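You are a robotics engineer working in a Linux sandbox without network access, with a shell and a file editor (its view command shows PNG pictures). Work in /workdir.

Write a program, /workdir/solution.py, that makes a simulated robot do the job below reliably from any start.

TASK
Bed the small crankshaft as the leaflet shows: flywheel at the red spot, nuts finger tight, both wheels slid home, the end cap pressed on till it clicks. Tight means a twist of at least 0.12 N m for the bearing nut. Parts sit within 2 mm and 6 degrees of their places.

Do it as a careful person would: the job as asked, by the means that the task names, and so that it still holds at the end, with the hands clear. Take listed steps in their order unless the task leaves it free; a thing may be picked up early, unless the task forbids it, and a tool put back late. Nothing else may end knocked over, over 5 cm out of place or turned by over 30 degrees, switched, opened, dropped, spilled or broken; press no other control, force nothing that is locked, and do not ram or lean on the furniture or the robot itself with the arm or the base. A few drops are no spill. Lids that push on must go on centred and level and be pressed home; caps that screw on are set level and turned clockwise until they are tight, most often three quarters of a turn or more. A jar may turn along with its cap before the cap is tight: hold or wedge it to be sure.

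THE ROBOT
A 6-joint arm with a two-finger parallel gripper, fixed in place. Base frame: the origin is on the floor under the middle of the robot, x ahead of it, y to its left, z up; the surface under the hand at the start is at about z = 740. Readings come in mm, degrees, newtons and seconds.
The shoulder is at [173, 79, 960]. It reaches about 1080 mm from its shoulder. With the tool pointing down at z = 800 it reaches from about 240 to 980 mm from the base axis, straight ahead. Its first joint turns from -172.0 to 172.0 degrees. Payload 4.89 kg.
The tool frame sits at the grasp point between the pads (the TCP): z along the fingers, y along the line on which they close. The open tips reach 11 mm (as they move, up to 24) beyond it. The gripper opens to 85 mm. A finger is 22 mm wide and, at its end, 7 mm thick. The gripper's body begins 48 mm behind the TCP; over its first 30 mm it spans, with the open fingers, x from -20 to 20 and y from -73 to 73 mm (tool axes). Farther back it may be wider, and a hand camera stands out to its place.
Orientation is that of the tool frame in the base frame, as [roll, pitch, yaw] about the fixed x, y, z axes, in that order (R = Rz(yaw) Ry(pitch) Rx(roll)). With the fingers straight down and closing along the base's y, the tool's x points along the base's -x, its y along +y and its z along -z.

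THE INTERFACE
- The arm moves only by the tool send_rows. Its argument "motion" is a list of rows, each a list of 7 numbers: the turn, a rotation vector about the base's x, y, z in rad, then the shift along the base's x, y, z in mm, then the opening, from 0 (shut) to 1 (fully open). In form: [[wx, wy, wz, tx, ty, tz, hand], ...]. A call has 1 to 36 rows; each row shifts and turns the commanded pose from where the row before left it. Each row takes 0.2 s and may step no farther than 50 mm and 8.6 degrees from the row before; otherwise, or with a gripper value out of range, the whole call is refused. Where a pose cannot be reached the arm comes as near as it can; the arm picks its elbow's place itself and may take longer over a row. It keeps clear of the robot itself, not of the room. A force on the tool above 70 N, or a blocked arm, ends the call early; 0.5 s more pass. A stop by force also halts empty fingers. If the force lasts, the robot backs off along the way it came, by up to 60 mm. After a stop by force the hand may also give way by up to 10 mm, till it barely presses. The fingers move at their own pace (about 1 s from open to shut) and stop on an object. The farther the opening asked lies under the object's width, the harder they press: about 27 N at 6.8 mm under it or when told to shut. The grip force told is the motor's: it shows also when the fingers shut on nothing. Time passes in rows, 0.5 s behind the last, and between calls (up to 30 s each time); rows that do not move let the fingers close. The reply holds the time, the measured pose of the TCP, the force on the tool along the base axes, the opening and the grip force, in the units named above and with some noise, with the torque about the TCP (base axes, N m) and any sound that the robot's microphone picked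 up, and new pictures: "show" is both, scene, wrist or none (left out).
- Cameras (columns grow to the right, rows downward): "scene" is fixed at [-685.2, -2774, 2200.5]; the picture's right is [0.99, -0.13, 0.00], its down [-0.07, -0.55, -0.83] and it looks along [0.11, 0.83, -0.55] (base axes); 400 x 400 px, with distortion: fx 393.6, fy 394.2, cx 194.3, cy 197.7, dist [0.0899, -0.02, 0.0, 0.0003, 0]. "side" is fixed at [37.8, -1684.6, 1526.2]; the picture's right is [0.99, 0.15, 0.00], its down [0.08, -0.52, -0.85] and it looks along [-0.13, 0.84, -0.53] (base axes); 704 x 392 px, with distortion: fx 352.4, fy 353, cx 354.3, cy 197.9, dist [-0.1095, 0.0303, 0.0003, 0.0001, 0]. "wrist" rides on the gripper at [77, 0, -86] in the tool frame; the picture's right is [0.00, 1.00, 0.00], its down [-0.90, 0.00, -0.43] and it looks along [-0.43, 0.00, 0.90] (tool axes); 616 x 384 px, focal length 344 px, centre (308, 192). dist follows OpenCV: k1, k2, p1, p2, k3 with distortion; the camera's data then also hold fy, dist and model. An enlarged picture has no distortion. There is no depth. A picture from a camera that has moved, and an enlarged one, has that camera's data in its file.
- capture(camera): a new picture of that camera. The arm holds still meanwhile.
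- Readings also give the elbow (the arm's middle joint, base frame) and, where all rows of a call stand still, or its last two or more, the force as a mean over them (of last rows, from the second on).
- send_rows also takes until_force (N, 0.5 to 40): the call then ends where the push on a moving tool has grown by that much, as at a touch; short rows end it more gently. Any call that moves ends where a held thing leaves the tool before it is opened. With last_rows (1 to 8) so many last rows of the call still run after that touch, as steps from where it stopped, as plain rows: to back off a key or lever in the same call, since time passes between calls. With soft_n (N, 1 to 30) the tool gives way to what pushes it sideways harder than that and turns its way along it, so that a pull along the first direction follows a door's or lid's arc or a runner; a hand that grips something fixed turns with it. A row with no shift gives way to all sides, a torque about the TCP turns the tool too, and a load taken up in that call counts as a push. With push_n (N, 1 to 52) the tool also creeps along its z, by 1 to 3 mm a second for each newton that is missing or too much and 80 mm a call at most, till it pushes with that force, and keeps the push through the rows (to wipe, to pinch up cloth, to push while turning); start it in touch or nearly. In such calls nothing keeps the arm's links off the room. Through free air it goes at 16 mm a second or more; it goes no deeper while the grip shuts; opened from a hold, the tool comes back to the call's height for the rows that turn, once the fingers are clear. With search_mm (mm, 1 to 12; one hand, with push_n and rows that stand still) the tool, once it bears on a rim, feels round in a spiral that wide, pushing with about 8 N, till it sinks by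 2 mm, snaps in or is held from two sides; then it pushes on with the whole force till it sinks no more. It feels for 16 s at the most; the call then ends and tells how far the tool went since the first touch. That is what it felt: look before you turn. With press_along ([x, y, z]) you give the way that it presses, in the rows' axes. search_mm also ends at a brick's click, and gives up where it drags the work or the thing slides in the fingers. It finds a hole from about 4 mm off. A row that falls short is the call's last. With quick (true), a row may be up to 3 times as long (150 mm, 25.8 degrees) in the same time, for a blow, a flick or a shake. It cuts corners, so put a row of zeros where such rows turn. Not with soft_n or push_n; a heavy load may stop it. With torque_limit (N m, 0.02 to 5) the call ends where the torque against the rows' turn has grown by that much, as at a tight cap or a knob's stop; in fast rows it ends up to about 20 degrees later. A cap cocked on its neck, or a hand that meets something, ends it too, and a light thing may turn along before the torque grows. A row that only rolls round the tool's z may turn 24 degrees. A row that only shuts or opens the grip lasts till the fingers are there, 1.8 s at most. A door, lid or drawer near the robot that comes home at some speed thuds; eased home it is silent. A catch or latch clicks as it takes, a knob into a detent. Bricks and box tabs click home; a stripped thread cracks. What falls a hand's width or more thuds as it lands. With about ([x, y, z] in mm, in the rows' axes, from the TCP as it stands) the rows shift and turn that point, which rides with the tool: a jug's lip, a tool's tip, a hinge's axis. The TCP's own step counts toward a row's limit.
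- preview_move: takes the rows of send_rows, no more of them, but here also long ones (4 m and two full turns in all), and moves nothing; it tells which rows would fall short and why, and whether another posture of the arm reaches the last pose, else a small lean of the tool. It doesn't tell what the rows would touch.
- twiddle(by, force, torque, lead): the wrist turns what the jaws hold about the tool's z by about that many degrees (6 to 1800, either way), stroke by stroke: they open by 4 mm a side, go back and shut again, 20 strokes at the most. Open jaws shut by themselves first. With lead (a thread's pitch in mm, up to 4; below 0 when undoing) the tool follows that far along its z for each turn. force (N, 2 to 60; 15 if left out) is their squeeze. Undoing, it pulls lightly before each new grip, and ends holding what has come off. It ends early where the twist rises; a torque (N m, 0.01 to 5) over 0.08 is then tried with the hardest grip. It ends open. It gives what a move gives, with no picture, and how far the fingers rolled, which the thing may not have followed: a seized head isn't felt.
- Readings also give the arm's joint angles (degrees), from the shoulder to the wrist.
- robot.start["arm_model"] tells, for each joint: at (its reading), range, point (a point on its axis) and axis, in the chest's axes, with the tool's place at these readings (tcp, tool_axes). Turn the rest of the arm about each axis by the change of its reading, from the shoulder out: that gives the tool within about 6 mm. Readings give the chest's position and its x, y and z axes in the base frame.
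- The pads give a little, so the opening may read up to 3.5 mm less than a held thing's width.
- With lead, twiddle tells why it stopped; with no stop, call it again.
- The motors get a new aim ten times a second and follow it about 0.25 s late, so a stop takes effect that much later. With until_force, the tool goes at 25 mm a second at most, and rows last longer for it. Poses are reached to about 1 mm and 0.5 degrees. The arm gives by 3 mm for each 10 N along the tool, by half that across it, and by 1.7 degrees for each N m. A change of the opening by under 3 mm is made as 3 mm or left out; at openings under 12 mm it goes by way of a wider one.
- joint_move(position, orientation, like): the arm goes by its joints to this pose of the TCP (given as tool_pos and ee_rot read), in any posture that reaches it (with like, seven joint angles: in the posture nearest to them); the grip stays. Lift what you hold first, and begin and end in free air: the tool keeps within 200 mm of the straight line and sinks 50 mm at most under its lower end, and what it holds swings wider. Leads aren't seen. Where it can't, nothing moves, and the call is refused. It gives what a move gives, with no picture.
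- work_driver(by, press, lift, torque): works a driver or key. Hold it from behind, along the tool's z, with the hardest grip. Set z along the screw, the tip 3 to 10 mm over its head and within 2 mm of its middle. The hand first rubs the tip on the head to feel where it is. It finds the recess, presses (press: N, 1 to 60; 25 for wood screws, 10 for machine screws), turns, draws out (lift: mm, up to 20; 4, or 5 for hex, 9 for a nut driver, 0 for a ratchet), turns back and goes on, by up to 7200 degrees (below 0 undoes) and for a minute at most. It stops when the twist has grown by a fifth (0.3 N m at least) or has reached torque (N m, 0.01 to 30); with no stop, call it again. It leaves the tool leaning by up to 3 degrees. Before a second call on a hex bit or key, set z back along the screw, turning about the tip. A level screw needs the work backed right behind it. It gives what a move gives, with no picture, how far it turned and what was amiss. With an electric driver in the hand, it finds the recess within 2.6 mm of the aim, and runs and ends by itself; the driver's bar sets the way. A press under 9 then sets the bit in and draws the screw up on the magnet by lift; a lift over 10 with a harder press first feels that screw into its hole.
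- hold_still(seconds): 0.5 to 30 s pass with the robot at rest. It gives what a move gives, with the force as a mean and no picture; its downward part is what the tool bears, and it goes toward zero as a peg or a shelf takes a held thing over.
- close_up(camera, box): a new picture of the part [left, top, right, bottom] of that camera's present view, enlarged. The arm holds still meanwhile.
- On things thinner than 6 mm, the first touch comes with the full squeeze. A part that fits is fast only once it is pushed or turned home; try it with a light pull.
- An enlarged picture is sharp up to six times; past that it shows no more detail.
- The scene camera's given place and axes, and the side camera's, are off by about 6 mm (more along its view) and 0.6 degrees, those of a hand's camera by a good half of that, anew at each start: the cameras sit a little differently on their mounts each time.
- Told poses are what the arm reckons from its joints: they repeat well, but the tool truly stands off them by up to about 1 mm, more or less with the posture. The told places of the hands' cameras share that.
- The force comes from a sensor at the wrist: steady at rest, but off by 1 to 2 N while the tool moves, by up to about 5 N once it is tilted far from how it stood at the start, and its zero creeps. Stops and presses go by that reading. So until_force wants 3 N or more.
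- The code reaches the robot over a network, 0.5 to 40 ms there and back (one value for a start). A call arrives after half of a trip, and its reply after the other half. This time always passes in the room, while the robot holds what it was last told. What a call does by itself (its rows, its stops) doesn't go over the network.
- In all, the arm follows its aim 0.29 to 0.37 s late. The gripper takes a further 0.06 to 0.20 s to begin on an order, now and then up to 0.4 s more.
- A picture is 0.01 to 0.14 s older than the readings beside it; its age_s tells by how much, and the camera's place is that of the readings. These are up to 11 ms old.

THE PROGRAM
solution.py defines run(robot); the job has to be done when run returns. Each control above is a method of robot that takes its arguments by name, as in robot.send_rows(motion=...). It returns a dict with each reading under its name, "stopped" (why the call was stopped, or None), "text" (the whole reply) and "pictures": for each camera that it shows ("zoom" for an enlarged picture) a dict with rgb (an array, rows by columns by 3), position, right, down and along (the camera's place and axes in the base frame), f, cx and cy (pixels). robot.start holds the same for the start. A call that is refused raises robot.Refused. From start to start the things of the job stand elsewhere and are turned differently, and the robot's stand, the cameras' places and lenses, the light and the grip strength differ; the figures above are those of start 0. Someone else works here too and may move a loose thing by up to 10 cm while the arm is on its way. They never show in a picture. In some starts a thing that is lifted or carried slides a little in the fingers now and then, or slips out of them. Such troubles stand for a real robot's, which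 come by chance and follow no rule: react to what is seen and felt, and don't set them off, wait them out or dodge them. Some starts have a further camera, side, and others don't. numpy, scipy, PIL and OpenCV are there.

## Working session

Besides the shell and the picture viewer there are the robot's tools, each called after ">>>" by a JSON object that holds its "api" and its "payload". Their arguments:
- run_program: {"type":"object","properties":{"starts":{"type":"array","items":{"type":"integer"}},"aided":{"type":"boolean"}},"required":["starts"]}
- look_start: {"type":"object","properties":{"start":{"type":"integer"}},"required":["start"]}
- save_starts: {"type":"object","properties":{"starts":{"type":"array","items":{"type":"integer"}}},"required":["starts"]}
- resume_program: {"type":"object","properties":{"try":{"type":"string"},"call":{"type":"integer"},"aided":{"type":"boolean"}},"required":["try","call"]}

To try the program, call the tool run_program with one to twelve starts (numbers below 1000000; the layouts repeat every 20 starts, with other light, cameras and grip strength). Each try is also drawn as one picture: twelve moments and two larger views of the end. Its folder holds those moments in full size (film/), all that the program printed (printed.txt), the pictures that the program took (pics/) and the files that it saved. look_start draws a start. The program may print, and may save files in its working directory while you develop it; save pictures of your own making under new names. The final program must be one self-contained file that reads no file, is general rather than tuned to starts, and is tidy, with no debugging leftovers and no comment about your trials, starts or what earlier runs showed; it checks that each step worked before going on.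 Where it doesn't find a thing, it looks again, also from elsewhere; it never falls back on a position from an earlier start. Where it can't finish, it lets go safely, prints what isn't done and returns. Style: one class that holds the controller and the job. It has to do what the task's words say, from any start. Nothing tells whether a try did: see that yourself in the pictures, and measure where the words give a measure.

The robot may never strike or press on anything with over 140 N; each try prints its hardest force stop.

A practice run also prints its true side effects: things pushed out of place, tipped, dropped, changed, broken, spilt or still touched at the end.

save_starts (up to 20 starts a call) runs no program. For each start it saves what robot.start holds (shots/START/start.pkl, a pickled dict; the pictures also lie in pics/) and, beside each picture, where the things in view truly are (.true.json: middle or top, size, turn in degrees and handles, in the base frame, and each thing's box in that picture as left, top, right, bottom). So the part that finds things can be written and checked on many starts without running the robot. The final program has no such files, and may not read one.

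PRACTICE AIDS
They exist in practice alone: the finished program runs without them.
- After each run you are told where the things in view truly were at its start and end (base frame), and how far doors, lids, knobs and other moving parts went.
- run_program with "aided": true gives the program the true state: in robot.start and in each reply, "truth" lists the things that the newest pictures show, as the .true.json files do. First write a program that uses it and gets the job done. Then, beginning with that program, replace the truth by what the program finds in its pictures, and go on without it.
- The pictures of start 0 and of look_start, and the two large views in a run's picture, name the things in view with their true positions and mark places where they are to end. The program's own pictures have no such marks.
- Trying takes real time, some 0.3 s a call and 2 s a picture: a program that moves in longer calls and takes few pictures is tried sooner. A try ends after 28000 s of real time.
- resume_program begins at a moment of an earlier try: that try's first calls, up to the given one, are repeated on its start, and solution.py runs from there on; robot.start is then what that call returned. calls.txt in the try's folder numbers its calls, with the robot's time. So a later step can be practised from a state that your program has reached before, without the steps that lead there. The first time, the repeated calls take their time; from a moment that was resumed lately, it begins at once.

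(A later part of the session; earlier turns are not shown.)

```bash
cd /workdir && ls && wc -l src/*.py dev/*.py && cat src/a_geom.py
```

```text
dev
pics
runs
shots
solution.py
src
start0
   723 src/a_geom.py
   230 src/b_arm.py
    99 src/c_map.py
    88 src/d_parts.py
   157 src/e_plan.py
   278 src/f_work.py
     6 dev/calls.py
  1575 dev/core.py
    12 dev/e1.py
     6 dev/ed.py
    96 dev/fit.py
    14 dev/held.py
  1477 dev/keep_solution.py
    46 dev/lib.py
    13 dev/mont.py
    25 dev/off.py
     7 dev/pics.py
    20 dev/rec.py
    53 dev/rp.py
    20 dev/t1.py
     7 dev/t10.py
    15 dev/t11.py
    30 dev/t12.py
    32 dev/t13.py
     7 dev/t14.py
     6 dev/t15.py
    13 dev/t16.py
    14 dev/t17.py
    19 dev/t18.py
    11 dev/t19.py
    28 dev/t2.py
    10 dev/t20.py
    12 dev/t21.py
     9 dev/t22.py
    56 dev/t3.py
    13 dev/t4.py
    12 dev/t5.py
    12 dev/t6.py
    24 dev/t7.py
     8 dev/t8.py
    23 dev/t9.py
     9 dev/x1.py
    15 dev/x2.py
    50 dev/x3.py
    13 dev/x4.py
  5393 total
"""Beds the small crankshaft in its base, in the order that the leaflet gives.

Everything is found with the wrist camera, by fitting edge models of the kit's
parts to its pictures. Lengths are in mm and angles in degrees; a pose is a
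4 x 4 matrix in the robot's base frame unless it is said to be in another.
"""
import itertools
from collections import Counter
from types import SimpleNamespace as Bag

import cv2
import numpy as np
from numpy.linalg import inv, norm
from scipy import ndimage
from scipy.spatial import ConvexHull, KDTree
from scipy.spatial.transform import Rotation

X, Y, Z = np.eye(3)


# ---------------------------------------------------------------- geometry

def frame(x=0.0, y=0.0, z=0.0, yaw=0.0, pitch=0.0, roll=0.0):
    pose = np.eye(4)
    pose[:3, :3] = Rotation.from_euler('xyz', [roll, pitch, yaw], degrees=True).as_matrix()
    pose[:3, 3] = x, y, z
    return pose


def nudge(change):
    """The pose for a shift and a rotation vector, six numbers in all."""
    pose = frame(*change[:3])
    pose[:3, :3] = Rotation.from_rotvec(change[3:], degrees=True).as_matrix()
    return pose


def moved(pose, shift):
    pose = pose.copy()
    pose[:3, 3] += shift
    return pose


def placed(pose, point):
    return moved(pose, point - pose[:3, 3])


def carry(pose, points):
    return np.asarray(points, float) @ pose[:3, :3].T + pose[:3, 3]


def turn_between(a, b):
    return Rotation.from_matrix(b[:3, :3] @ a[:3, :3].T).as_rotvec(degrees=True)


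def heading(vector):
    return np.degrees(np.arctan2(vector[1], vector[0]))


def wrap(angle, period=360):
    return (angle + period / 2) % period - period / 2


def unit(vector):
    return vector / norm(vector)


def block(xs, ys, zs):
    return np.array(list(itertools.product(xs, ys, zs)), float)


def polygon(centre, radius, axis, count, start=0.0, span=360.0):
    """Points on a circle about the x, y or z axis (0, 1, 2), with their tangents."""
    angle = np.radians(start + np.arange(count) * span / count)
    first, second = [k for k in range(3) if k != axis]
    marks = np.zeros((count, 6))
    marks[:, :3] = centre
    marks[:, first] += radius * np.cos(angle)
    marks[:, second] += radius * np.sin(angle)
    marks[:, 3 + first], marks[:, 3 + second] = -np.sin(angle), np.cos(angle)
    return marks


def ring(centre, radius, axis=2):
    return polygon(centre, radius, axis, int(np.clip(3 * radius, 14, 60)))


def line(a, b, trim=1.0):
    """Points along a straight edge, with their tangents."""
    a, b = np.array(a, float), np.array(b, float)
    length, way = norm(b - a), unit(b - a)
    count = int(np.clip(length / 2, 1, 8 + length / 10))
    steps = trim + (np.arange(count) + 0.5) / count * (length - 2 * trim)
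    return np.hstack([a + steps[:, None] * way, np.tile(way, (count, 1))])


def outline(corners, z, closed=True, trim=1.0):
    ends = zip(corners, list(corners[1:]) + list(corners[:1]) * closed)
    return np.vstack([line((*a, z), (*b, z), trim) for a, b in ends])


def rectangle(xs, ys, z):
    return outline([(xs[0], ys[0]), (xs[1], ys[0]), (xs[1], ys[1]), (xs[0], ys[1])], z, trim=2)


def uprights(corners, low, high):
    return np.vstack([line((*c, low), (*c, high)) for c in corners])


def rod(axis, low, high, radius, at=(0, 0)):
    return np.insert(np.array(at, float), axis, low), np.insert(np.array(at, float), axis, high), radius


def flanks(rods, eye):
    """The lines along which round bars end, as seen from the eye."""
    marks = []
    for a, b, radius in rods:
        way = unit(b - a)
        towards = eye - a - way * ((eye - a) @ way)
        if norm(towards) > 2 * radius:
            cos = radius / norm(towards)
            aside = np.sqrt(1 - cos ** 2) * np.cross(way, unit(towards))
            for side in (-1, 1):
                offset = radius * (cos * unit(towards) + side * aside)
                marks.append(line(a + offset, b + offset))
    return marks


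def skin(corners, spacing=3.0):
    """Points all over the surface of a convex body."""
    points = []
    for a, b, c in corners[ConvexHull(corners).simplices]:
        count = int(max(norm(b - a), norm(c - a), norm(c - b)) / spacing) + 1
        i, j = np.triu_indices(count + 1)
        points.append(a + np.outer(i / count, b - a) + np.outer(1 - j / count, c - a))
    points = np.vstack(points)
    return points[np.unique(np.round(points / spacing), axis=0, return_index=True)[1]]


def shape(solids=(), edges=(), rods=(), bars=(), spacing=2.0):
    """A model: convex solids, edges to look for, and round rods (bars have no edges)."""
    solids = list(solids)
    for a, b, radius in list(rods) + list(bars):
        axis = int(np.abs(b - a).argmax())
        solids.append(np.vstack([polygon(end, radius, axis, 16)[:, :3] for end in (a, b)]))
    corners = np.vstack(solids)
    return Bag(solids=solids, rods=list(rods), corners=corners,
               edges=np.vstack([np.zeros((0, 6)), *edges]),
               faces=[np.unique(ConvexHull(s).equations.round(5), axis=0) for s in solids],
               skin=np.vstack([corners] + [skin(s, spacing) for s in solids]),
               size=norm(corners, axis=1).max())


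def screened(points, eye, faces):
    """Which points are hidden from the eye by convex bodies, given by their faces."""
    hidden = np.zeros(len(points), bool)
    for planes in faces:
        height = points @ planes[:, :3].T + planes[:, 3] + 0.45
        rise = (eye - points) @ planes[:, :3].T
        cut = -height / np.where(np.abs(rise) < 1e-9, 1e-9, rise)
        enters = np.where(rise <= -1e-9, cut, 0).max(1).clip(0)
        leaves = np.where(rise > -1e-9, cut, 1).min(1).clip(None, 1)
        hidden |= enters < leaves
    return hidden


# ---------------------------------------------------------------- the kit

PEDESTAL_Y = 50.0     # the base's frame has y along the shaft, the red spot at -y
STUD_X = 27.0
SHAFT_Z = 75.0
PEDESTAL_TOP = 93.0
STUD_TOP = 111.5
RED_SPOT = (-36.0, -98.0, 12.5)
NUT_TORQUE = 0.24     # N m: finger tight, and well over the least that is asked
NUT_PITCH = 1.25
SIDES = (-1, 1)


def base_shape():
    solids = [block((-55, 55), (-120, 120), (0, 12)), block((-47, 47), (-74, 74), (12, 21.5))]
    edges = [rectangle((-54.5, 54.5), (-119.4, 119.4), 12.2), ring(RED_SPOT, 12)]
    rods = []
    for y in (-PEDESTAL_Y, PEDESTAL_Y):
        solids.append(block((-38, 38), (y - 11, y + 11), (21, 57)))
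        for side in SIDES:
            solids.append(block((side * 13.5, side * 38), (y - 11, y + 11), (57, PEDESTAL_TOP)))
            edges.append(rectangle((side * 13.9, side * 37.7), (y - 10.75, y + 10.75), 93.1))
            edges.append(line((-12, y + side * 10.75, 57.1), (12, y + side * 10.75, 57.1)))
            rods.append(rod(2, PEDESTAL_TOP + 8, STUD_TOP - 1, 4, (side * STUD_X, y)))
    return shape(solids, edges, rods, spacing=3)


def bearing_shape():
    """Channel up and along y."""
    half = [(7.2, -14), (16.5, -14), (16.5, -11.5), (13, -11.5), (13, 11.5), (16.5, 11.5), (16.5, 14), (7.2, 14)]
    solids, edges = [block((-13, 13), (-14, 14), (-9, 2))], []
    for side in SIDES:
        corners = [(side * x, y) for x, y in half]
        solids += [block((side * 7, side * 13), (-14, 14), (-9, 9)),
                   block((side * 13, side * 16.5), (-14, -11.5), (-9, 9)),
                   block((side * 13, side * 16.5), (11.5, 14), (-9, 9))]
        edges += [outline(corners, 9, trim=0.5), outline(corners, -9, False, 0.5),
                  line((-7, side * 14, -9), (7, side * 14, -9)),
                  uprights([corners[1], corners[6]], -9, 9),
                  polygon((0, side * 14, 9), 7.2, 1, 8, 190, 180)]
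    return shape(solids, edges)


def keep_shape():
    corners = [(-39, -7), (-35, -11), (35, -11), (39, -7), (39, 7), (35, 11), (-35, 11), (-39, 7)]
    edges = []
    for z, side in itertools.product((-5, 5), SIDES):
        edges += [line((-33, side * 11, z), (33, side * 11, z)), line((side * 39, -6, z), (side * 39, 6, z)),
                  ring((side * STUD_X, 0, z), 4.45)]
    edges += [ring((0, 0, z), 3.36) for z in (-5, 5)]
    return shape([np.array([(*c, z) for c in corners for z in (-5, 5)], float)], edges)


def nut_shape():
    """Two flats face along y. The sides mirror the table, so that little but the top shows."""
    corners = polygon((0, 0, 0), 9.8, 2, 6)[:, :2]
    return shape([np.array([(*c, z) for c in corners for z in (-5.5, 5.5)])],
                 [outline(0.94 * corners, 5.5), ring((0, 0, 5.5), 4.8), uprights(corners, -2, 2)])


def oiler_shape():
    """Stem down."""
    return shape(edges=[ring((0, 0, 14), 7.4), ring((0, 0, -4.5), 7), ring((0, 0, -14), 2.9)],
                 rods=[rod(2, -14, -5, 3), rod(2, -5, 10, 7), rod(2, 10.5, 14, 7.5)])


def crankshaft_shape():
    """Along y, the red collar at -y, the crank hanging down."""
    rods = [rod(1, -104, -68, 6), rod(1, -68, -36, 7), rod(1, -32, -18, 7),
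            rod(1, 18, 32, 7), rod(1, 36, 68, 7), rod(1, 68, 98, 5)]
    bars = [rod(1, -35.7, -32, 9.5), rod(1, 32, 35.7, 9.5), rod(1, -8, 8, 7, (0, -22))]
    edges = [ring((0, y, 0), r, 1) for y, r in ((-103.8, 5.6), (-29, 7), (-21, 7), (97.8, 4.6))]
    solids = []
    for side in SIDES:
        edges += [polygon((0, side * y, 0), 13.8, 1, 12, 7, 180) for y in (8, 18)]
        solids.append(np.vstack([polygon((0, side * y, z), r, 1, 16)[:, :3]
                                 for y in (8, 18) for z, r in ((0, 14), (-22, 12))]))
    return shape(solids, edges, rods, bars)


def flywheel_shape():
    return shape(edges=[ring((0, side * y, 0), r, 1) for side in SIDES for y, r in ((8, 49.7), (8, 42), (12, 11.7))],
                 rods=[rod(1, -8, 8, 50), rod(1, -12, -8, 12), rod(1, 8, 12, 12)])


def cap_shape():
    """Open towards +y."""
    cone = np.vstack([polygon((0, y, 0), r, 1, 16)[:, :3] for y, r in ((-10, 7.2), (-6, 11))])
    return shape([cone], [ring((0, -10, 0), 7.2, 1), ring((0, -6, 0), 11, 1), ring((0, 10, 0), 10.8, 1)],
                 [rod(1, -6, 10, 11)])


def pinion_shape():
    """The hub towards +y."""
    return shape(edges=[ring((0, 12, 0), 9.7, 1), ring((0, 0, 0), 10, 1), ring((0, 0, 0), 17, 1),
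                        ring((0, -12, 0), 17, 1)],
                 rods=[rod(1, 0, 12, 10), rod(1, -12, 0, 17.5)])


def stand_shape(ys, peg, low, high):
    """A block with a peg, in the frame of the part that hangs on it."""
    corners = list(itertools.product((-25, 25), ys))
    return shape([block((-25, 25), ys, (low, high))],
                 [rectangle((-24.6, 24.6), (ys[0] + 0.4, ys[1] - 0.4), high - 0.4), uprights(corners, low + 8, high - 2)],
                 bars=[rod(1, *peg, 4.5)], spacing=3)


def cradle_shape():
    solids, edges = [block((-20, 20), (-57, 57), (-44, -38))], []
    for x, y in itertools.product(SIDES, SIDES):
        solids += [block((x * 7.5, x * 20), (y * 43, y * 57), (-38, 0.7)),
                   block((0, x * 20), (y * 43, y * 57), (-38, -7))]
        edges.append(rectangle((x * 8, x * 19.7), (y * 43.3, y * 56.7), 0.4))
    return shape(solids, edges, spacing=3)


def rack_shape():
    return shape([block((-45, 45), (-14, 14), (-15, 0))],
                 [rectangle((-45, 45), (-14, 14), 0)] + [ring((side * 25, 0, 0), 3.4) for side in SIDES], spacing=3)


def leaflet_shape(width):
    """A board that leans back from its front edge, which lies along y."""
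    profile = [(-1, 0), (-1, 7), (148, 268), (156, 268), (195, 0)]
    return shape([np.array([(x, side * width / 2, z) for x, z in profile for side in SIDES])], spacing=5)


def pillar_shape(points, height):
    """Something unknown that covers these points of the table."""
    corners = np.vstack([points[:, :2] + (dx, dy) for dx in SIDES for dy in SIDES])
    corners = corners[ConvexHull(corners).vertices]
    return shape([np.array([(*c, z) for c in corners for z in (0, height)])], spacing=3 if height < 50 else 12)


def joined(a, b):
    return Bag(edges=np.vstack([a.edges, b.edges]), rods=a.rods + b.rods, faces=a.faces + b.faces,
               size=max(a.size, b.size))


SHAPES = {
    'base': base_shape(), 'half bearing': bearing_shape(), 'keep': keep_shape(), 'nut': nut_shape(),
    'oiler': oiler_shape(), 'crankshaft': crankshaft_shape(), 'flywheel': flywheel_shape(),
    'end cap': cap_shape(), 'pinion': pinion_shape(), 'rack': rack_shape(),
}
STANDS = {    # what the part waits on, and the height of the part's axis there
    'crankshaft': (cradle_shape(), 44.0),
    'flywheel': (stand_shape((13, 37), (-5, 13), -61, 13), 61.0),
    'end cap': (stand_shape((11, 35), (0, 11), -44, 12), 44.0),
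    'pinion': (stand_shape((-37, -13), (-13, 5), -44, 12), 44.0),
}
RESTS = {    # how a part can lie: its turn, the height of its middle, and the yaw after which it looks the same
    'half bearing': [(frame(), 9, 180), (frame(pitch=180), 9, 180), (frame(pitch=90), 16.5, 360),
                     (frame(roll=90), 14, 360)],
    'keep': [(frame(), 5, 180), (frame(roll=90), 11, 180)],
    'nut': [(frame(), 5.5, 60), (frame(roll=90) @ frame(yaw=30), 8.5, 360)],
    'oiler': [(frame(), 14, 0), (frame(roll=88), 7.1, 360), (frame(roll=180), 14, 0)],
    'crankshaft': [(frame(pitch=84.8), 14, 360), (frame(pitch=-84.8), 14, 360)],
    'flywheel': [(frame(), 50, 180), (frame(roll=90), 12, 0)],
    'end cap': [(frame(), 11, 360), (frame(roll=90), 10, 0), (frame(roll=-90), 10, 0)],
    'pinion': [(frame(), 17.5, 360), (frame(roll=90), 12, 0), (frame(roll=-90), 12, 0)],
}


def turns_about(axis, count):
    return [nudge(np.r_[0, 0, 0, axis * 360 * k / count]) for k in range(count)]


def hold(axis, width, face, point=(0, 0, 0), depth=0.0, cost=0.0):
    """A grip: the closing axis, the width, the faces that the pads press on (as the corners of a flat
    box midway between them), a point between the pads, how far the tips go past it, and a cost."""
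    spans = [np.linspace(low, high, int((high - low) / 1.5) + 1) for low, high in zip(*face)]
    return Bag(axis=axis, width=width, face=block(*spans), point=point, depth=depth, cost=cost)


TWINS = {    # the turns that leave a part as it was
< truncated lines 395-475 >
...), ((-38, -38, -160), (38, 38, -85)),
             ((-53, -18, -125), (98, 18, -78)), ((-60, -60, -300), (60, 60, -160)),
             ((-19, -half - 36, -62), (19, half + 36, tip - 52))]
    for side in SIDES:
        for width, out, low, high in ((11, 7, 0, 7), (11, 13, 7, 37), (18, 16, 37, 42), (18, 32, 42, 54)):
            ys = sorted((side * half, side * (half + out)))
            boxes.append(((-width, ys[0], tip - high), (width, ys[1], tip - low)))
    return np.array(boxes, float)


def hand_things(tool, opening):
    """The fingers, as far as they hide things from the camera."""
    solids = [block(*box.T) for box in hand_boxes(opening)[4:]]
    faces = [np.c_[np.r_[np.eye(3), -np.eye(3)], np.r_[-s.max(0), s.min(0)]] for s in solids]
    return [Bag(shape=Bag(solids=solids, faces=faces, size=120.0), pose=tool)]


def pad_shape(opening):
    """The light sides of the two pads, which face the camera."""
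    tip, edges = tip_length(opening), []
    for side in SIDES:
        ys, zs = side * (opening / 2 + np.array([1.58, 6.65])), tip - np.array([3.0, 37.2])
        edges += [line((11, y, zs[0]), (11, y, zs[1])) for y in ys]
        edges += [line((11, ys[0], z), (11, ys[1], z), 0.3) for z in zs] * 4
    return Bag(edges=np.vstack(edges), rods=[], faces=[], size=60.0)


def purchase(face, width):
    """How widely the points of a face, given in the tool frame, are spread over the pads."""
    face = face[(np.abs(face[:, 0]) < 11) & (face[:, 2] < tip_length(width) - 0.5)]
    return norm(face - face.mean(0), axis=1).mean() if len(face) else 0.0


def posture(tool):
    """The arm's bearing, the reach that it has to spare, the turn of its wrist, and its last cross link."""
    wrist = tool[:3, 3] - 242 * tool[:3, 2] - SHOULDER
    radius = np.hypot(*wrist[:2])
    bearing = np.arctan2(wrist[1], wrist[0]) - np.arcsin(min(134 / radius, 1))
    across = np.array([-np.sin(bearing), np.cos(bearing), 0])
    outward = unit(np.cross(tool[:3, 2], across))
    link = wrist - 100 * outward - np.outer((0, 67, 134), across)
    hand = carry(tool, ((0, 0, 20), (98, 0, -100), (0, 73, -80), (0, -73, -80)))
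    return Bag(bearing=np.degrees(bearing), link=link + SHOULDER,
               spare=min(819 - norm(link[2]), norm(link[2]) - 182, radius - 200, norm(hand[:, :2], axis=1).min() - 220),
               turn=heading((tool[:3, 1] @ np.cross(outward, tool[:3, 2]), -tool[:3, 1] @ outward)))


def reachable(tool, spare=8):
    arm = posture(tool)
    return arm.spare > spare and abs(arm.turn) < 160


def strain(tool):
    """A cost for how awkward the pose is."""
    arm = posture(tool)
    return lean_of(tool) / 15 + abs(arm.turn) / 200 + max(0, 50 - arm.spare) / 40


def way_between(start, end, count):
    """Poses along a straight line, the wrist turning the way that its range allows."""
    ends = []
    for tool in (start, end):
        axis = np.cross(-Z, tool[:3, 2])
        lean = axis / max(norm(axis), 1e-9) * np.degrees(np.arctan2(norm(axis), -tool[2, 2]))
        yaw = heading((nudge(np.r_[0, 0, 0, -lean]) @ tool @ DOWN)[:2, 0])
        arm = posture(tool)
        ends.append(np.r_[tool[:3, 3], lean, arm.bearing + arm.turn + wrap(yaw - arm.bearing - arm.turn)])
    if count is None:
        return norm(ends[1][:3] - ends[0][:3]), norm(ends[1][3:6] - ends[0][3:6]) + abs(ends[1][6] - ends[0][6])
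    return [nudge(step[:6]) @ frame(yaw=step[6]) @ DOWN for step in np.linspace(*ends, count + 1)[1:]]


def lowest(tool, boxes):
    return (np.minimum(boxes[:, 0] * tool[2, :3], boxes[:, 1] * tool[2, :3]).sum(1) + tool[2, 3]).min()


def lean_of(tool):
    return np.degrees(np.arccos(np.clip(-tool[2, 2], -1, 1)))


def box_round(part, pose):
    corners = carry(pose, part.shape.corners)
    return np.array([[corners.min(0), corners.max(0)]])


def box_distance(points, boxes):
    """The least distance of the points from the boxes; below zero inside one."""
    least = 25.0
    points = points[((points > boxes[:, 0].min(0) - least) & (points < boxes[:, 1].max(0) + least)).all(1)]
    for low, high in boxes if len(points) else ():
        beyond = np.maximum(low - points, points - high)
        near = beyond[beyond.max(1) < least]
        if len(near):
            least = min(least, (norm(near.clip(0), axis=1) + near.max(1).clip(None, 0)).min())
    return least


def arm_gap(tool, boxes, cloud, table):
    """How far the hand stays from the cloud, and the arm's last links from the cloud and the table."""
    gap = box_distance(carry(inv(tool), cloud), boxes)
    if lean_of(tool) > 20:
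        link = posture(tool).link
        gap = min(gap, link[0, 2] - table - 72, norm(cloud[:, None] - link, axis=2).min(initial=999) - 80)
    return gap


# ---------------------------------------------------------------- pictures

def project(view, points):
    seen = carry(inv(view.pose), points)
    return view.f * seen[..., :2] / seen[..., 2:].clip(1) + view.centre


def on_level(view, pixels, z):
    """Where the rays through these pixels meet a level plane."""
    flat = (np.asarray(pixels, float) - view.centre) / view.f
    rays = np.concatenate([flat, np.ones_like(flat[..., :1])], -1) @ view.pose[:3, :3].T
    return view.pose[:3, 3] + rays * (z - view.pose[2, 3]) / rays[..., 2:].clip(None, -1e-3)


def in_picture(view, pixels, margin=3):
    return ((pixels > margin) & (pixels < np.array(view.image.shape[1::-1]) - 1 - margin)).all(-1)


def pick_pixels(image, pixels):
    column = np.rint(pixels[..., 0]).astype(int).clip(0, image.shape[1] - 1)
    return image[np.rint(pixels[..., 1]).astype(int).clip(0, image.shape[0] - 1), column]


def silhouette(view, things, grow=0.0):
    """The pixels that these things cover, grown by so many mm."""
    mask = np.zeros(view.image.shape[:2], np.uint8)
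    for thing in things:
        for solid in thing.shape.solids:
            corners = carry(thing.pose, solid)
            depth = carry(inv(view.pose), corners)[:, 2]
            if depth.max() > 20 and depth.min() > 2:
                hull = cv2.convexHull(np.rint(project(view, corners).clip(-2e4, 2e4)).astype(np.int32))
                cv2.fillConvexPoly(mask, hull, 1)
                cv2.polylines(mask, [hull], True, 1, int(np.clip(2 * grow * view.f / depth.mean(), 1, 60)))
    return mask > 0


def tints(image):
    """Log brightness, red against blue, and green against the two."""
    red, green, blue = np.log(cv2.GaussianBlur(image, (0, 0), 0.8) + 8).transpose(2, 0, 1)
    return np.stack([(red + green + blue) / 3, red - blue, green - (red + blue) / 2], -1)


def foreground(view, table_tint):
    """The pixels that do not have the table's colour."""
    tint = tints(view.image) - np.r_[0, table_tint]
    plain = (np.abs(tint[..., 1]) < 0.15) & (np.abs(tint[..., 2] + 0.1 * tint[..., 1]) < 0.04)
    return ~plain | (tint[..., 0] > np.median(tint[..., 0][plain] if plain.any() else 0) + 0.5)


def edge_maps(view):
    """How strongly an edge shows at each pixel, for eight directions of its normal."""
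    if view.maps is None:
        smooth = cv2.GaussianBlur(view.image, (0, 0), 0.8)
        dx, dy = (cv2.Sobel(smooth, -1, *order) / 8 for order in ((1, 0), (0, 1)))
        even, odd = (dx * dx - dy * dy).sum(2), 2 * (dx * dy).sum(2)
        maps = []
        for angle in np.arange(8) * np.pi / 4:
            strength = np.sqrt((even * np.cos(angle) + odd * np.sin(angle)).clip(0))
            strength = np.float32(strength ** 2 / (strength ** 2 + 9.0 ** 2))
            maps.append(cv2.GaussianBlur(strength, (0, 0), 1.0))
        view.maps = np.stack(maps, -1)
    return view.maps


def visible_edges(view, thing, others=()):
    """The thing's edge points that the view should show: their places, pixels and normals."""
    eye = view.pose[:3, 3]
    own_eye = carry(inv(thing.pose), eye)
    marks = np.vstack([thing.shape.edges, *flanks(thing.shape.rods, own_eye)])
    marks = marks[~screened(marks[:, :3], own_eye, thing.shape.faces)]
    points = carry(thing.pose, marks[:, :3])
    pixels = project(view, points)
    along = project(view, points + 0.1 * marks[:, 3:] @ thing.pose[:3, :3].T) - pixels
    length = norm(along, axis=1)
    shown = in_picture(view, pixels) & (length > 0.03 * view.f / norm(points - eye, axis=1))
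    way = unit(eye - thing.pose[:3, 3])
    for other in others:
        apart = other.pose[:3, 3] - thing.pose[:3, 3]
        if other is not thing and norm(apart - way * max(apart @ way, 0)) < thing.shape.size + other.shape.size:
            back = inv(other.pose)
            shown &= ~screened(carry(back, points), carry(back, eye), other.shape.faces)
    normals = along[:, ::-1] * (-1, 1) / length[:, None].clip(1e-9)
    return marks[shown, :3], pixels[shown], normals[shown]


def nearest_edges(view, pixels, normals, reach):
    """How far along each normal the picture's edge lies, and whether there is one."""
    steps = np.arange(-reach - 1, reach + 1.01, 0.5)
    profile = 0
    for aside in (-1.5, 0, 1.5):
        grid = np.float32(pixels[:, None] + normals[:, None] * steps[:, None]
                          + aside * (normals[:, ::-1] * (-1, 1))[:, None])
        profile += cv2.remap(view.image, grid[..., 0], grid[..., 1], cv2.INTER_LINEAR,
                             borderMode=cv2.BORDER_REPLICATE) / 3
    slope, steps = norm(profile[:, 2:] - profile[:, :-2], axis=2), steps[1:-1]
    peak = np.zeros(slope.shape, bool)
    peak[:, 1:-1] = (slope[:, 1:-1] >= slope[:, 2:]) & (slope[:, 1:-1] > slope[:, :-2])
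    best = (peak * slope * np.exp(-(steps / reach) ** 2)).argmax(1).clip(1, len(steps) - 2)
    rows = np.arange(len(pixels))
    before, top, after = (slope[rows, best + k] for k in (-1, 0, 1))
    fine = (0.5 * (before - after) / np.minimum(before - 2 * top + after, -1e-6)).clip(-1, 1)
    return steps[best] + 0.5 * fine, peak[rows, best] & (top > 5)


def edge_misses(view, thing, others, reach):
    """How far the picture's edges lie off the thing's, in pixels, and how that changes with
    the thing's pose and the camera's; also pixels per mm and the number of edges sought."""
    own, pixels, normals = visible_edges(view, thing, others)
    if not len(own):
        return np.zeros(0), np.zeros((0, 12)), np.zeros(0), 0
    arm = own @ thing.pose[:3, :3].T
    seen = carry(inv(view.pose), arm + thing.pose[:3, 3])
    scale = view.f / seen[:, 2]
    misses, found = nearest_edges(view, pixels, normals, max(2.0, reach * np.median(scale)))
    in_camera = scale[:, None] * np.c_[normals, -(normals * seen[:, :2]).sum(1) / seen[:, 2]]
    in_room = in_camera @ view.pose[:3, :3].T
    slopes = np.c_[in_room, np.radians(np.cross(arm, in_room)), -in_camera, -np.radians(np.cross(seen, in_camera))]
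    return misses[found], slopes[found], scale[found], len(own)


def fit(views, thing, spread, others=(), reaches=(3.0, 2.0, 1.2, 0.8, 0.8), axes=np.eye(3), anchors=()):
    """Moves the thing till its edges lie on those in the pictures; gives the share found.

    spread tells how far it may shift and turn along the axes, and reaches how
    far off edges are sought in each round. With anchors, pairs of a view and a
    thing of known pose, the camera's mount is corrected in all the views too.
    """
    axes = axes[:3, :3]
    weight = 1 / np.maximum(np.r_[spread, np.array([4, 4, 6, 0.6, 0.6, 0.6]) * bool(anchors)], 1e-4) ** 2
    total, share = np.zeros(12), 0.0
    for reach in reaches:
        sets = [edge_misses(view, thing, [*others, *view.hand], reach) for view in views]
        for view, anchor in anchors if reach < 2 else ():
            sets.append(edge_misses(view, anchor, (), reach))
            sets[-1][1][:, :6] = 0
        sought = sum(each[3] for each in sets)
        if sought < 12:
            return 0.0
        misses, slopes, scales = (np.concatenate([each[k] for each in sets]) for k in range(3))
        slopes = np.c_[slopes[:, :3] @ axes, slopes[:, 3:6] @ axes, slopes[:, 6:]]
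        change, width = np.zeros(12), np.maximum(0.7, reach * scales / 4)
        for _ in range(6):
            trust = 0.5 / (width ** 2 + (misses - slopes @ change) ** 2)
            change = np.linalg.solve(slopes.T * trust @ slopes + np.diag(weight),
                                     slopes.T * trust @ misses - weight * total)
        total += change
        share = (np.abs(misses - slopes @ change) < np.maximum(1.0, 0.45 * scales)).sum() / sought
        turn = nudge(np.r_[0, 0, 0, axes @ change[3:6]])
        thing.pose = placed(turn @ thing.pose, thing.pose[:3, 3] + axes @ change[:3])
        for view in [*views, *(view for view, _ in anchors)] if anchors else ():
            view.pose = view.pose @ nudge(change[6:])
    return share


def support(views, thing, others=()):
    """How many of the thing's edge points the pictures show, and how many they should."""
    sets = [edge_misses(view, thing, [*others, *view.hand], 0.8) for view in views]
    return (sum((np.abs(misses) < np.maximum(1.0, 0.45 * scales)).sum() for misses, _, scales, _ in sets),
            sum(each[3] for each in sets))


def merit(views, thing, others=()):
    found, sought = support(views, thing, others)
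    return found - 1.3 * (sought - found)


def best_fit(views, model, poses, spread, others=(), reaches=(2.0, 1.2, 0.8, 0.8), axes=np.eye(3)):
    """Fits the model from each of the poses; gives the best, with its merit and the share of its edges found."""
    things = [Bag(shape=model, pose=pose) for pose in poses]
    for thing in things:
        fit(views, thing, spread, others, reaches, axes)
        found, sought = support(views, thing, others)
        thing.merit, thing.share = found - 1.3 * (sought - found), found / max(sought, 12)
    return max(things, key=lambda thing: thing.merit)


def sweep(views, model, poses, radius, step, ways=(X, Y)):
    """Slides each pose about; gives its best score and pose, the best first."""
    steps = np.arange(-radius, radius + 0.01, step)
    shifts = np.array([a * ways[0] + b * ways[1] for a in steps for b in steps])
    results = []
    for pose in poses:
        score, count = np.zeros(len(shifts)), 0
        for view in views:
            own, pixels, normals = visible_edges(view, Bag(shape=model, pose=pose), view.hand)
            thin = slice(None, None, len(own) // 150 + 1)
            points, pixels, normals = carry(pose, own[thin]), pixels[thin], normals[thin]
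            slope = np.stack([project(view, points + way) - pixels for way in (X, Y, Z)], 0)
            spots = np.rint(pixels + np.tensordot(shifts, slope, 1)).astype(int)
            maps = edge_maps(view)
            direction = np.rint(np.arctan2(normals[:, 1], normals[:, 0]) * 8 / np.pi).astype(int) % 8
            score += maps[spots[..., 1].clip(0, maps.shape[0] - 1), spots[..., 0].clip(0, maps.shape[1] - 1),
                          direction].sum(1)
            count += len(points)
        results.append((score.max() / (count + 10), moved(pose, shifts[score.argmax()])))
    return sorted(results, key=lambda result: -result[0])
```

```bash
cd /workdir && cat src/b_arm.py src/c_map.py
```

```text
def camera_pose(shot):
    pose = frame(*shot['position'])
    pose[:3, :3] = Rotation.from_matrix(np.transpose([shot['right'], shot['down'], shot['along']])).as_matrix()
    return pose


# ---------------------------------------------------------------- the job

class CrankshaftFitter:
    """Finds the kit, keeps a model of what is on the table, and puts the parts together."""

    def __init__(self, robot):
        self.robot = robot
        self.reading = robot.start
        self.aim = self.tool()                   # the pose that the arm was last told
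        self.opening = min(85.0, self.reading['width'])
        self.start_shot = robot.start['pictures']['wrist']
        self.told_mount = inv(self.aim) @ camera_pose(self.start_shot)
        self.mount = self.told_mount             # the camera's pose in the tool frame
        self.table = TABLE_Z
        self.table_tint = None
        self.base = None
        self.things = []
        self.free_spots = []
        self.held = None
        self.astray = None                       # a part that is not where it was, and where to seek it
        self.failed = []                         # tool poses at which a grip has failed
        self.heard = ''

    # ---- moving

    def tool(self):
        return frame(*self.reading['tool_pos'], *self.reading['ee_rot'][::-1])

    def send(self, rows, **options):
        """Runs the rows; gives the reason if they were cut short."""
        for first in range(0, len(rows), 36):
            self.reading = self.robot.send_rows(motion=rows[first:first + 36], **options)
            self.heard += str(self.reading.get('heard') or '')
            if self.reading['stopped']:
                break
        return self.reading['stopped']

    def move(self, goal, step=40.0, settle=0, **options):
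        """Goes straight to a pose; tells whether nothing stopped the arm."""
        distance, angle = way_between(self.aim, goal, None)
        poses = [self.aim] + way_between(self.aim, goal, int(max(distance / step, angle / 8)) + 1) + [goal] * settle
        stopped = self.send([[*np.radians(turn_between(a, b)).tolist(), *(b - a)[:3, 3].tolist(), self.opening / 85]
                             for a, b in zip(poses, poses[1:])], **options)
        short = norm((self.tool() - goal)[:3, 3]) > 12
        self.aim = self.tool() if stopped or short else goal
        self.mind_the_grip(poses[0])
        return not (stopped or short)

    def mind_the_grip(self, since):
        """Notes if the part in the hand has slipped out on the way from that pose."""
        if self.held and self.reading['width'] < self.held.width - 5:
            gone = (self.tool() - since)[:3, 3]
            self.lose(self.held, self.tool()[:3, 3] - gone * min(0.5, 60 / max(norm(gone), 1)))

    def lose(self, part, point):
        self.forget(part)
        self.held, self.astray = None, (part.kind, point)

    def reach(self, goal, within=1.4, step=40.0):
        """Goes to a pose through free air, and takes up what the arm falls short of it."""
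        arrived = self.move(goal, step, settle=2)
        for _ in range(2):
            askew = norm(turn_between(goal, self.tool())) > 1
            if arrived and (askew or norm((goal - self.tool())[:3, 3]) > within):
                self.aim = self.tool() if askew else placed(goal, self.tool()[:3, 3])
                arrived = self.move(goal, settle=2)
        return arrived

    def shift(self, by, **options):
        return self.move(moved(self.aim, by), **options)

    def set_opening(self, opening):
        self.opening = float(np.clip(opening, 0, 85))
        self.send([[0.0] * 6 + [self.opening / 85]])

    def cloud(self, around, radius, skip=()):
        """Points on everything near a place, thinned out away from it."""
        points = np.vstack([np.zeros((0, 3))] + [
            carry(thing.pose, thing.shape.skin) for thing in self.things
            if thing is not self.held and not any(thing is other for other in skip)
            and norm((thing.pose[:3, 3] - around)[:2]) < radius + thing.shape.size])
        points = points[norm((points - around)[:, :2], axis=1) < radius]
        grain = np.array([1, 5, 12])[np.digitize(norm(points - around, axis=1), (55, 170))]
        return points[np.unique(np.c_[np.round(points / grain[:, None]), grain], axis=0, return_index=True)[1]]

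    def room(self, tool, boxes, cloud):
        """The least gap between these boxes of the hand and the cloud or the table."""
        return min(lowest(tool, boxes) - self.table, arm_gap(tool, boxes, cloud, self.table))

    def bulk(self):
        """The boxes that the hand and what it holds take up."""
        if not self.held:
            return hand_boxes(self.opening)
        return np.vstack([hand_boxes(self.held.width), box_round(self.held, self.held.in_hand)])

    def travel(self, goal):
        """Goes to a pose over the top of whatever is in the way."""
        middle, boxes = (self.aim + goal)[:3, 3] / 2, self.bulk()
        distance, angle = way_between(self.aim, goal, None)
        cloud = self.cloud(middle, distance / 2 + 350)
        wanted = min(18.0, self.room(self.aim, boxes, cloud) - 1, self.room(goal, boxes, cloud) - 1)
        for height in [None, *np.arange(min(self.aim[2, 3], goal[2, 3]), self.table + 420, 20)]:
            ends = [end if height is None else self.raised(end, height) for end in (self.aim, goal)]
            way = way_between(*ends, int(max(distance / 14, angle / 6)) + 1)
            if all(self.room(pose, boxes, cloud) > (wanted if distance < 40 else 18) for pose in way):
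                break
        for pose in (*ends, goal):
            if max(way_between(self.aim, pose, None)) > 0.05:
                last = max(way_between(pose, goal, None)) <= 0.05
                if not (self.reach if last else self.move)(pose) and self.reading['stopped']:
                    self.shift(40 * Z)
                    return False
        return norm((self.tool() - goal)[:3, 3]) < 5

    def raised(self, tool, height):
        """The pose lifted to that height, and drawn in if the arm would not reach it there."""
        tool = moved(tool, Z * max(0, height - tool[2, 3]))
        inward = -unit((tool[:3, 3] - SHOULDER) * (1, 1, 0))
        while height > 0 and posture(tool).spare < 4 and norm(tool[:2, 3]) > 600:
            tool = moved(tool, 4 * inward)
        return tool

    # ---- looking

    def view_of(self, shot):
        tool = placed(camera_pose(shot) @ inv(self.told_mount), self.tool()[:3, 3])
        return Bag(image=cv2.GaussianBlur(np.float32(shot['rgb']), (0, 0), 0.7), maps=None, tool=tool,
                   pose=tool @ self.mount, f=shot['f'], centre=np.array([shot['cx'], shot['cy']]),
                   hand=hand_things(tool, self.reading['width']))

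    def picture(self, target=None, height=None):
        """A wrist picture; with a target, enlarged to show so many mm from top to bottom round it."""
        if target is None:
            return self.view_of(self.robot.capture(camera='wrist')['pictures']['wrist'])
        lens = self.start_shot
        size = np.array(lens['rgb'].shape[1::-1])
        seen = carry(inv(self.tool() @ self.mount), target)
        span = size * np.clip(height * lens['f'] / seen[2] / size[1], 0.25, 1)
        corner = (lens['f'] * seen[:2] / seen[2] + (lens['cx'], lens['cy']) - span / 2).clip(0, size - span)
        box = np.rint(np.r_[corner, corner + span]).astype(int).tolist()
        return self.view_of(self.robot.close_up(camera='wrist', box=box)['pictures']['zoom'])

    def viewpoint(self, target, distance, yaw, slant, above=10.0):
        """The tool pose that sees the target at a slant from upright, so far above the picture's middle."""
        tool = frame(yaw=yaw, pitch=CAMERA_TILT - above - slant) @ DOWN
        eye = target + distance * frame(yaw=yaw, pitch=-slant)[:3, 2]
        return placed(tool, eye - tool[:3, :3] @ self.mount[:3, 3])

    def look_from(self, poses, target=None, height=None):
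        """Takes a picture from the first of these poses that the arm can get to."""
        for pose in poses:
            if reachable(pose) and self.room(pose, self.bulk(), self.cloud(pose[:3, 3], 280)) > 15:
                if self.travel(pose):
                    return self.picture(target, height)
        return None

    # ---- finding the base

    def green_patch(self, view):
        """The middle of the largest green patch, if that is large enough for the base."""
        labels, count = ndimage.label(ndimage.binary_opening(tints(view.image)[..., 2] > 0.11, iterations=2))
        if not count:
            return None
        rows, columns = np.nonzero(labels == np.bincount(labels.ravel())[1:].argmax() + 1)
        points = on_level(view, np.c_[columns, rows], self.table + 30)
        area = (norm(points - view.pose[:3, 3], axis=1) ** 2).sum() / view.f ** 2
        return np.median(points, axis=0) if area > 4000 and norm(points.mean(0)[:2]) < 1000 else None

    def find_base(self):
        self.move(self.raised(self.aim, self.table + 400))
        for bearing in (0, -35, 35, -70, 70, -105, 105):
            self.move(frame(yaw=bearing) @ frame(480, 0, self.table + 450) @ DOWN, settle=2)
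            middle = self.green_patch(self.picture())
            for _ in range(2 if middle is not None else 0):
                view = self.look_from(self.viewpoint(middle, 390, heading(middle), slant) for slant in (10, 20, 0, 30))
                middle = view and self.green_patch(view)
                if middle is None:
                    break
                base = self.base_in(view, middle)
                if base:
                    return base
        raise RuntimeError('the base was not found')

    def base_in(self, view, middle):
        poses = [frame(*middle[:2], self.table, yaw) for yaw in range(0, 180, 3)]
        pose = sweep([view], SHAPES['base'], poses, 28, 2)[0][1]
        ends = [pose, pose @ frame(yaw=180)]
        greenness = [pick_pixels(tints(view.image)[..., 2], project(view, carry(end, RED_SPOT))) for end in ends]
        base = Bag(kind='base', shape=SHAPES['base'], pose=ends[int(np.argmin(greenness))], fitted=False, stand=None)
        share = fit([view], base, (5, 5, 5, 0, 0, 3), reaches=(5, 4, 3, 2, 2))
        return base if share > 0.55 and min(greenness) < -0.15 else None

    def calibrate(self):
        """Fits the base's pose and the camera's mount together, from all round the base and from the pads."""
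        yaw, target = heading(self.base.pose[:2, 0]), carry(self.base.pose, (0, 0, 60))
        yaw = heading(target) + wrap(yaw - heading(target), 180)
        self.set_opening(60)
        views = []
        for turn, slant, distance in ((0, 20, 300), (-90, 20, 250), (0, 45, 280), (90, 20, 250), (40, 0, 240)):
            poses = (self.viewpoint(target, distance, yaw + turn * share, slant * share, 5)
                     for share in (1, 0.8, 0.6, 0.4))
            views.append(self.look_from(poses, target, 190))
        pads = self.picture(carry(self.tool(), (11, 0, 3)), 62)
        anchors = [(pads, Bag(shape=pad_shape(self.reading['width']), pose=pads.tool))]
        views = [view for view in views if view]
        share = fit(views, self.base, (10, 10, 10, 0, 0, 5), reaches=(8, 6, 4, 3, 2, 2, 1.5, 1.2, 1, 0.8, 0.6), anchors=anchors)
        self.mount = inv(pads.tool) @ pads.pose
        self.table = self.base.pose[2, 3]
        return share > 0.6

    def survey_views(self):
        """Pictures of the whole table round the base."""
        self.set_opening(85)
        yaw = heading(self.base.pose[:2, 0])
        yaw = heading(self.base.pose[:2, 3]) + wrap(yaw - heading(self.base.pose[:2, 3]), 180)
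        views = []
        for row, x in enumerate((-210, 0, 210)):
            for y in (-280, 0, 280)[::1 - 2 * (row % 2)]:
                target = carry(placed(frame(yaw=yaw), self.base.pose[:3, 3]), (x, y, 0))
                views.append(self.look_from(self.viewpoint(target, 410 / np.cos(np.radians(slant)), yaw, slant)
                                            for slant in (0, 8, -8, 16, -16, 24, -24, 32)))
        return [view for view in views if view]

    # ---- mapping the table

    def cover(self, views):
        """A grid on the table, where it shows something not yet known, and where it is bare."""
        xs, ys = np.meshgrid(np.arange(-380, 420, 2.0), np.arange(-560, 621, 2.0), indexing='ij')
        cells = carry(self.base.pose, np.stack([xs, ys, np.full(xs.shape, 9.5)], -1))
        seen, covered = np.zeros((2, *xs.shape))
        known = [thing for thing in self.things if thing is not self.held]
        for view in views:
            pixels = project(view, cells)
            shown = in_picture(view, pixels) & ~pick_pixels(silhouette(view, known + view.hand, 2.0), pixels)
            seen += shown
            covered += shown & pick_pixels(foreground(view, self.table_tint), pixels)
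        return cells, covered > 0.6 * seen, covered < 0.4 * seen

    def patches(self, views):
        """The points of each patch of the table that is covered by something not yet known."""
        cells, covered, _ = self.cover(views)
        labels, count = ndimage.label(ndimage.binary_opening(covered, np.ones((2, 2))), np.ones((3, 3)))
        sizes = np.bincount(labels.ravel(), minlength=count + 1)
        return [cells[labels == k] for k in range(1, count + 1) if sizes[k] >= 14]

    def add(self, kind, model, pose):
        """Enters a thing in the map. A part may be on a stand, and may have to be drawn off a certain way."""
        self.things.append(Bag(kind=kind, shape=model, pose=pose, fitted=False, stand=None, way_off=None))
        return self.things[-1]

    def forget(self, thing):
        self.things = [other for other in self.things if other is not thing]

    def add_pillar(self, kind, points, height):
        middle = np.r_[points.mean(0)[:2], self.table]
        return self.add(kind, pillar_shape(points - middle, height), frame(*middle))

    def map_fixtures(self, views):
        """Finds the leaflet, the room's edge, the rack, and the parts that wait on stands."""
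        self.table_tint = np.median(np.vstack([tints(v.image)[:200:4, ::4, 1:].reshape(-1, 2) for v in views]), 0)
        self.map_leaflet(views)
        for patch in self.patches(views):
            if norm(np.ptp(patch, axis=0)) > 350 or norm(patch.mean(0) - self.base.pose[:3, 3]) > 520:
                for piece in np.unique(patch[:, :2] // 150, axis=0):
                    self.add_pillar('surroundings', patch[(patch[:, :2] // 150 == piece).all(1)],
                                    330 if norm(np.ptp(patch, axis=0)) > 350 else 60)
        for kind in STANDS:
            self.map_stand(views, kind)
        pose = self.find_upright(views, SHAPES['rack'], 15.0)
        if pose is not None:
            self.add('rack', SHAPES['rack'], pose)
        cells, _, bare = self.cover(views)
        clear = ndimage.distance_transform_edt(np.pad(bare, 1))[1:-1, 1:-1] * 2 > 62
        self.free_spots = [np.r_[cell[:2], self.table] for cell in cells[::12, ::12][clear[::12, ::12]]]

    def map_stand(self, views, kind):
        """Finds the stand of this kind of part, with the part on it or else bare."""
        stand, height = STANDS[kind]
        pose = self.find_upright(views, joined(SHAPES[kind], stand), height)
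        if pose is not None:
            part = self.add(kind, SHAPES[kind], pose)
            part.stand, part.way_off = self.add('stand', stand, pose), -pose[:3, :3] @ WAYS_ON.get(kind, -Z)
        elif (pose := self.find_upright(views, stand, height)) is not None:
            self.add('stand', stand, pose)

    def map_leaflet(self, views):
        """Finds the leaflet by the straight edge that it turns to the base."""
        for patch in self.patches(views):
            if len(patch) > 5000 and min(cv2.minAreaRect(np.float32(patch[:, :2]))[1]) > 80:
                facing = heading(patch.mean(0) - self.base.pose[:3, 3])
                fronts = []
                for yaw in facing + np.arange(-45, 45, 0.5):
                    local = carry(frame(yaw=-yaw), patch)
                    front = np.percentile(local[:, 0], 0.3)
                    fronts.append(((local[:, 0] < front + 8).sum(), yaw, front, local[local[:, 0] < front + 16, 1]))
                _, yaw, front, along = max(fronts, key=lambda each: each[0])
                ends = np.percentile(along, (0.3, 99.7))
                if 300 < np.ptp(ends) < 500:
                    self.add('leaflet', leaflet_shape(np.ptp(ends) + 6),
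                             frame(yaw=yaw) @ frame(front, ends.mean(), self.table))

    def find_upright(self, views, model, height):
        """The pose of something that stands square to the base with its origin at that height."""
        points = np.vstack([np.zeros((0, 3)), *self.patches(views)])
        tiles, counts = np.unique(np.round(points[:, :2] / 50), axis=0, return_counts=True)
        for turn in (0, 180, 90, -90):
            guesses = []
            for x, y in 50 * tiles[counts > 15]:
                pose = frame(x, y, self.table + height, heading(self.base.pose[:2, 0]) + turn)
                near = sorted((view for view in views if in_picture(view, project(view, pose[:3, 3]), 25)),
                              key=lambda view: norm(view.pose[:3, 3] - pose[:3, 3]))[:3]
                guesses += [(*sweep(near, model, [pose], 27, 1.5)[0], near)] if near else []
            best = None
            for _, pose, near in sorted(guesses, key=lambda guess: -guess[0])[:4]:
                thing = Bag(shape=model, pose=pose)
                share = fit(near, thing, (3, 3, 0.3, 0, 0, 1), self.things)
                if share > 0.62 and (best is None or share > best[0]):
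                    best = share, thing.pose
            if best:
                return best[1]
        return None
```

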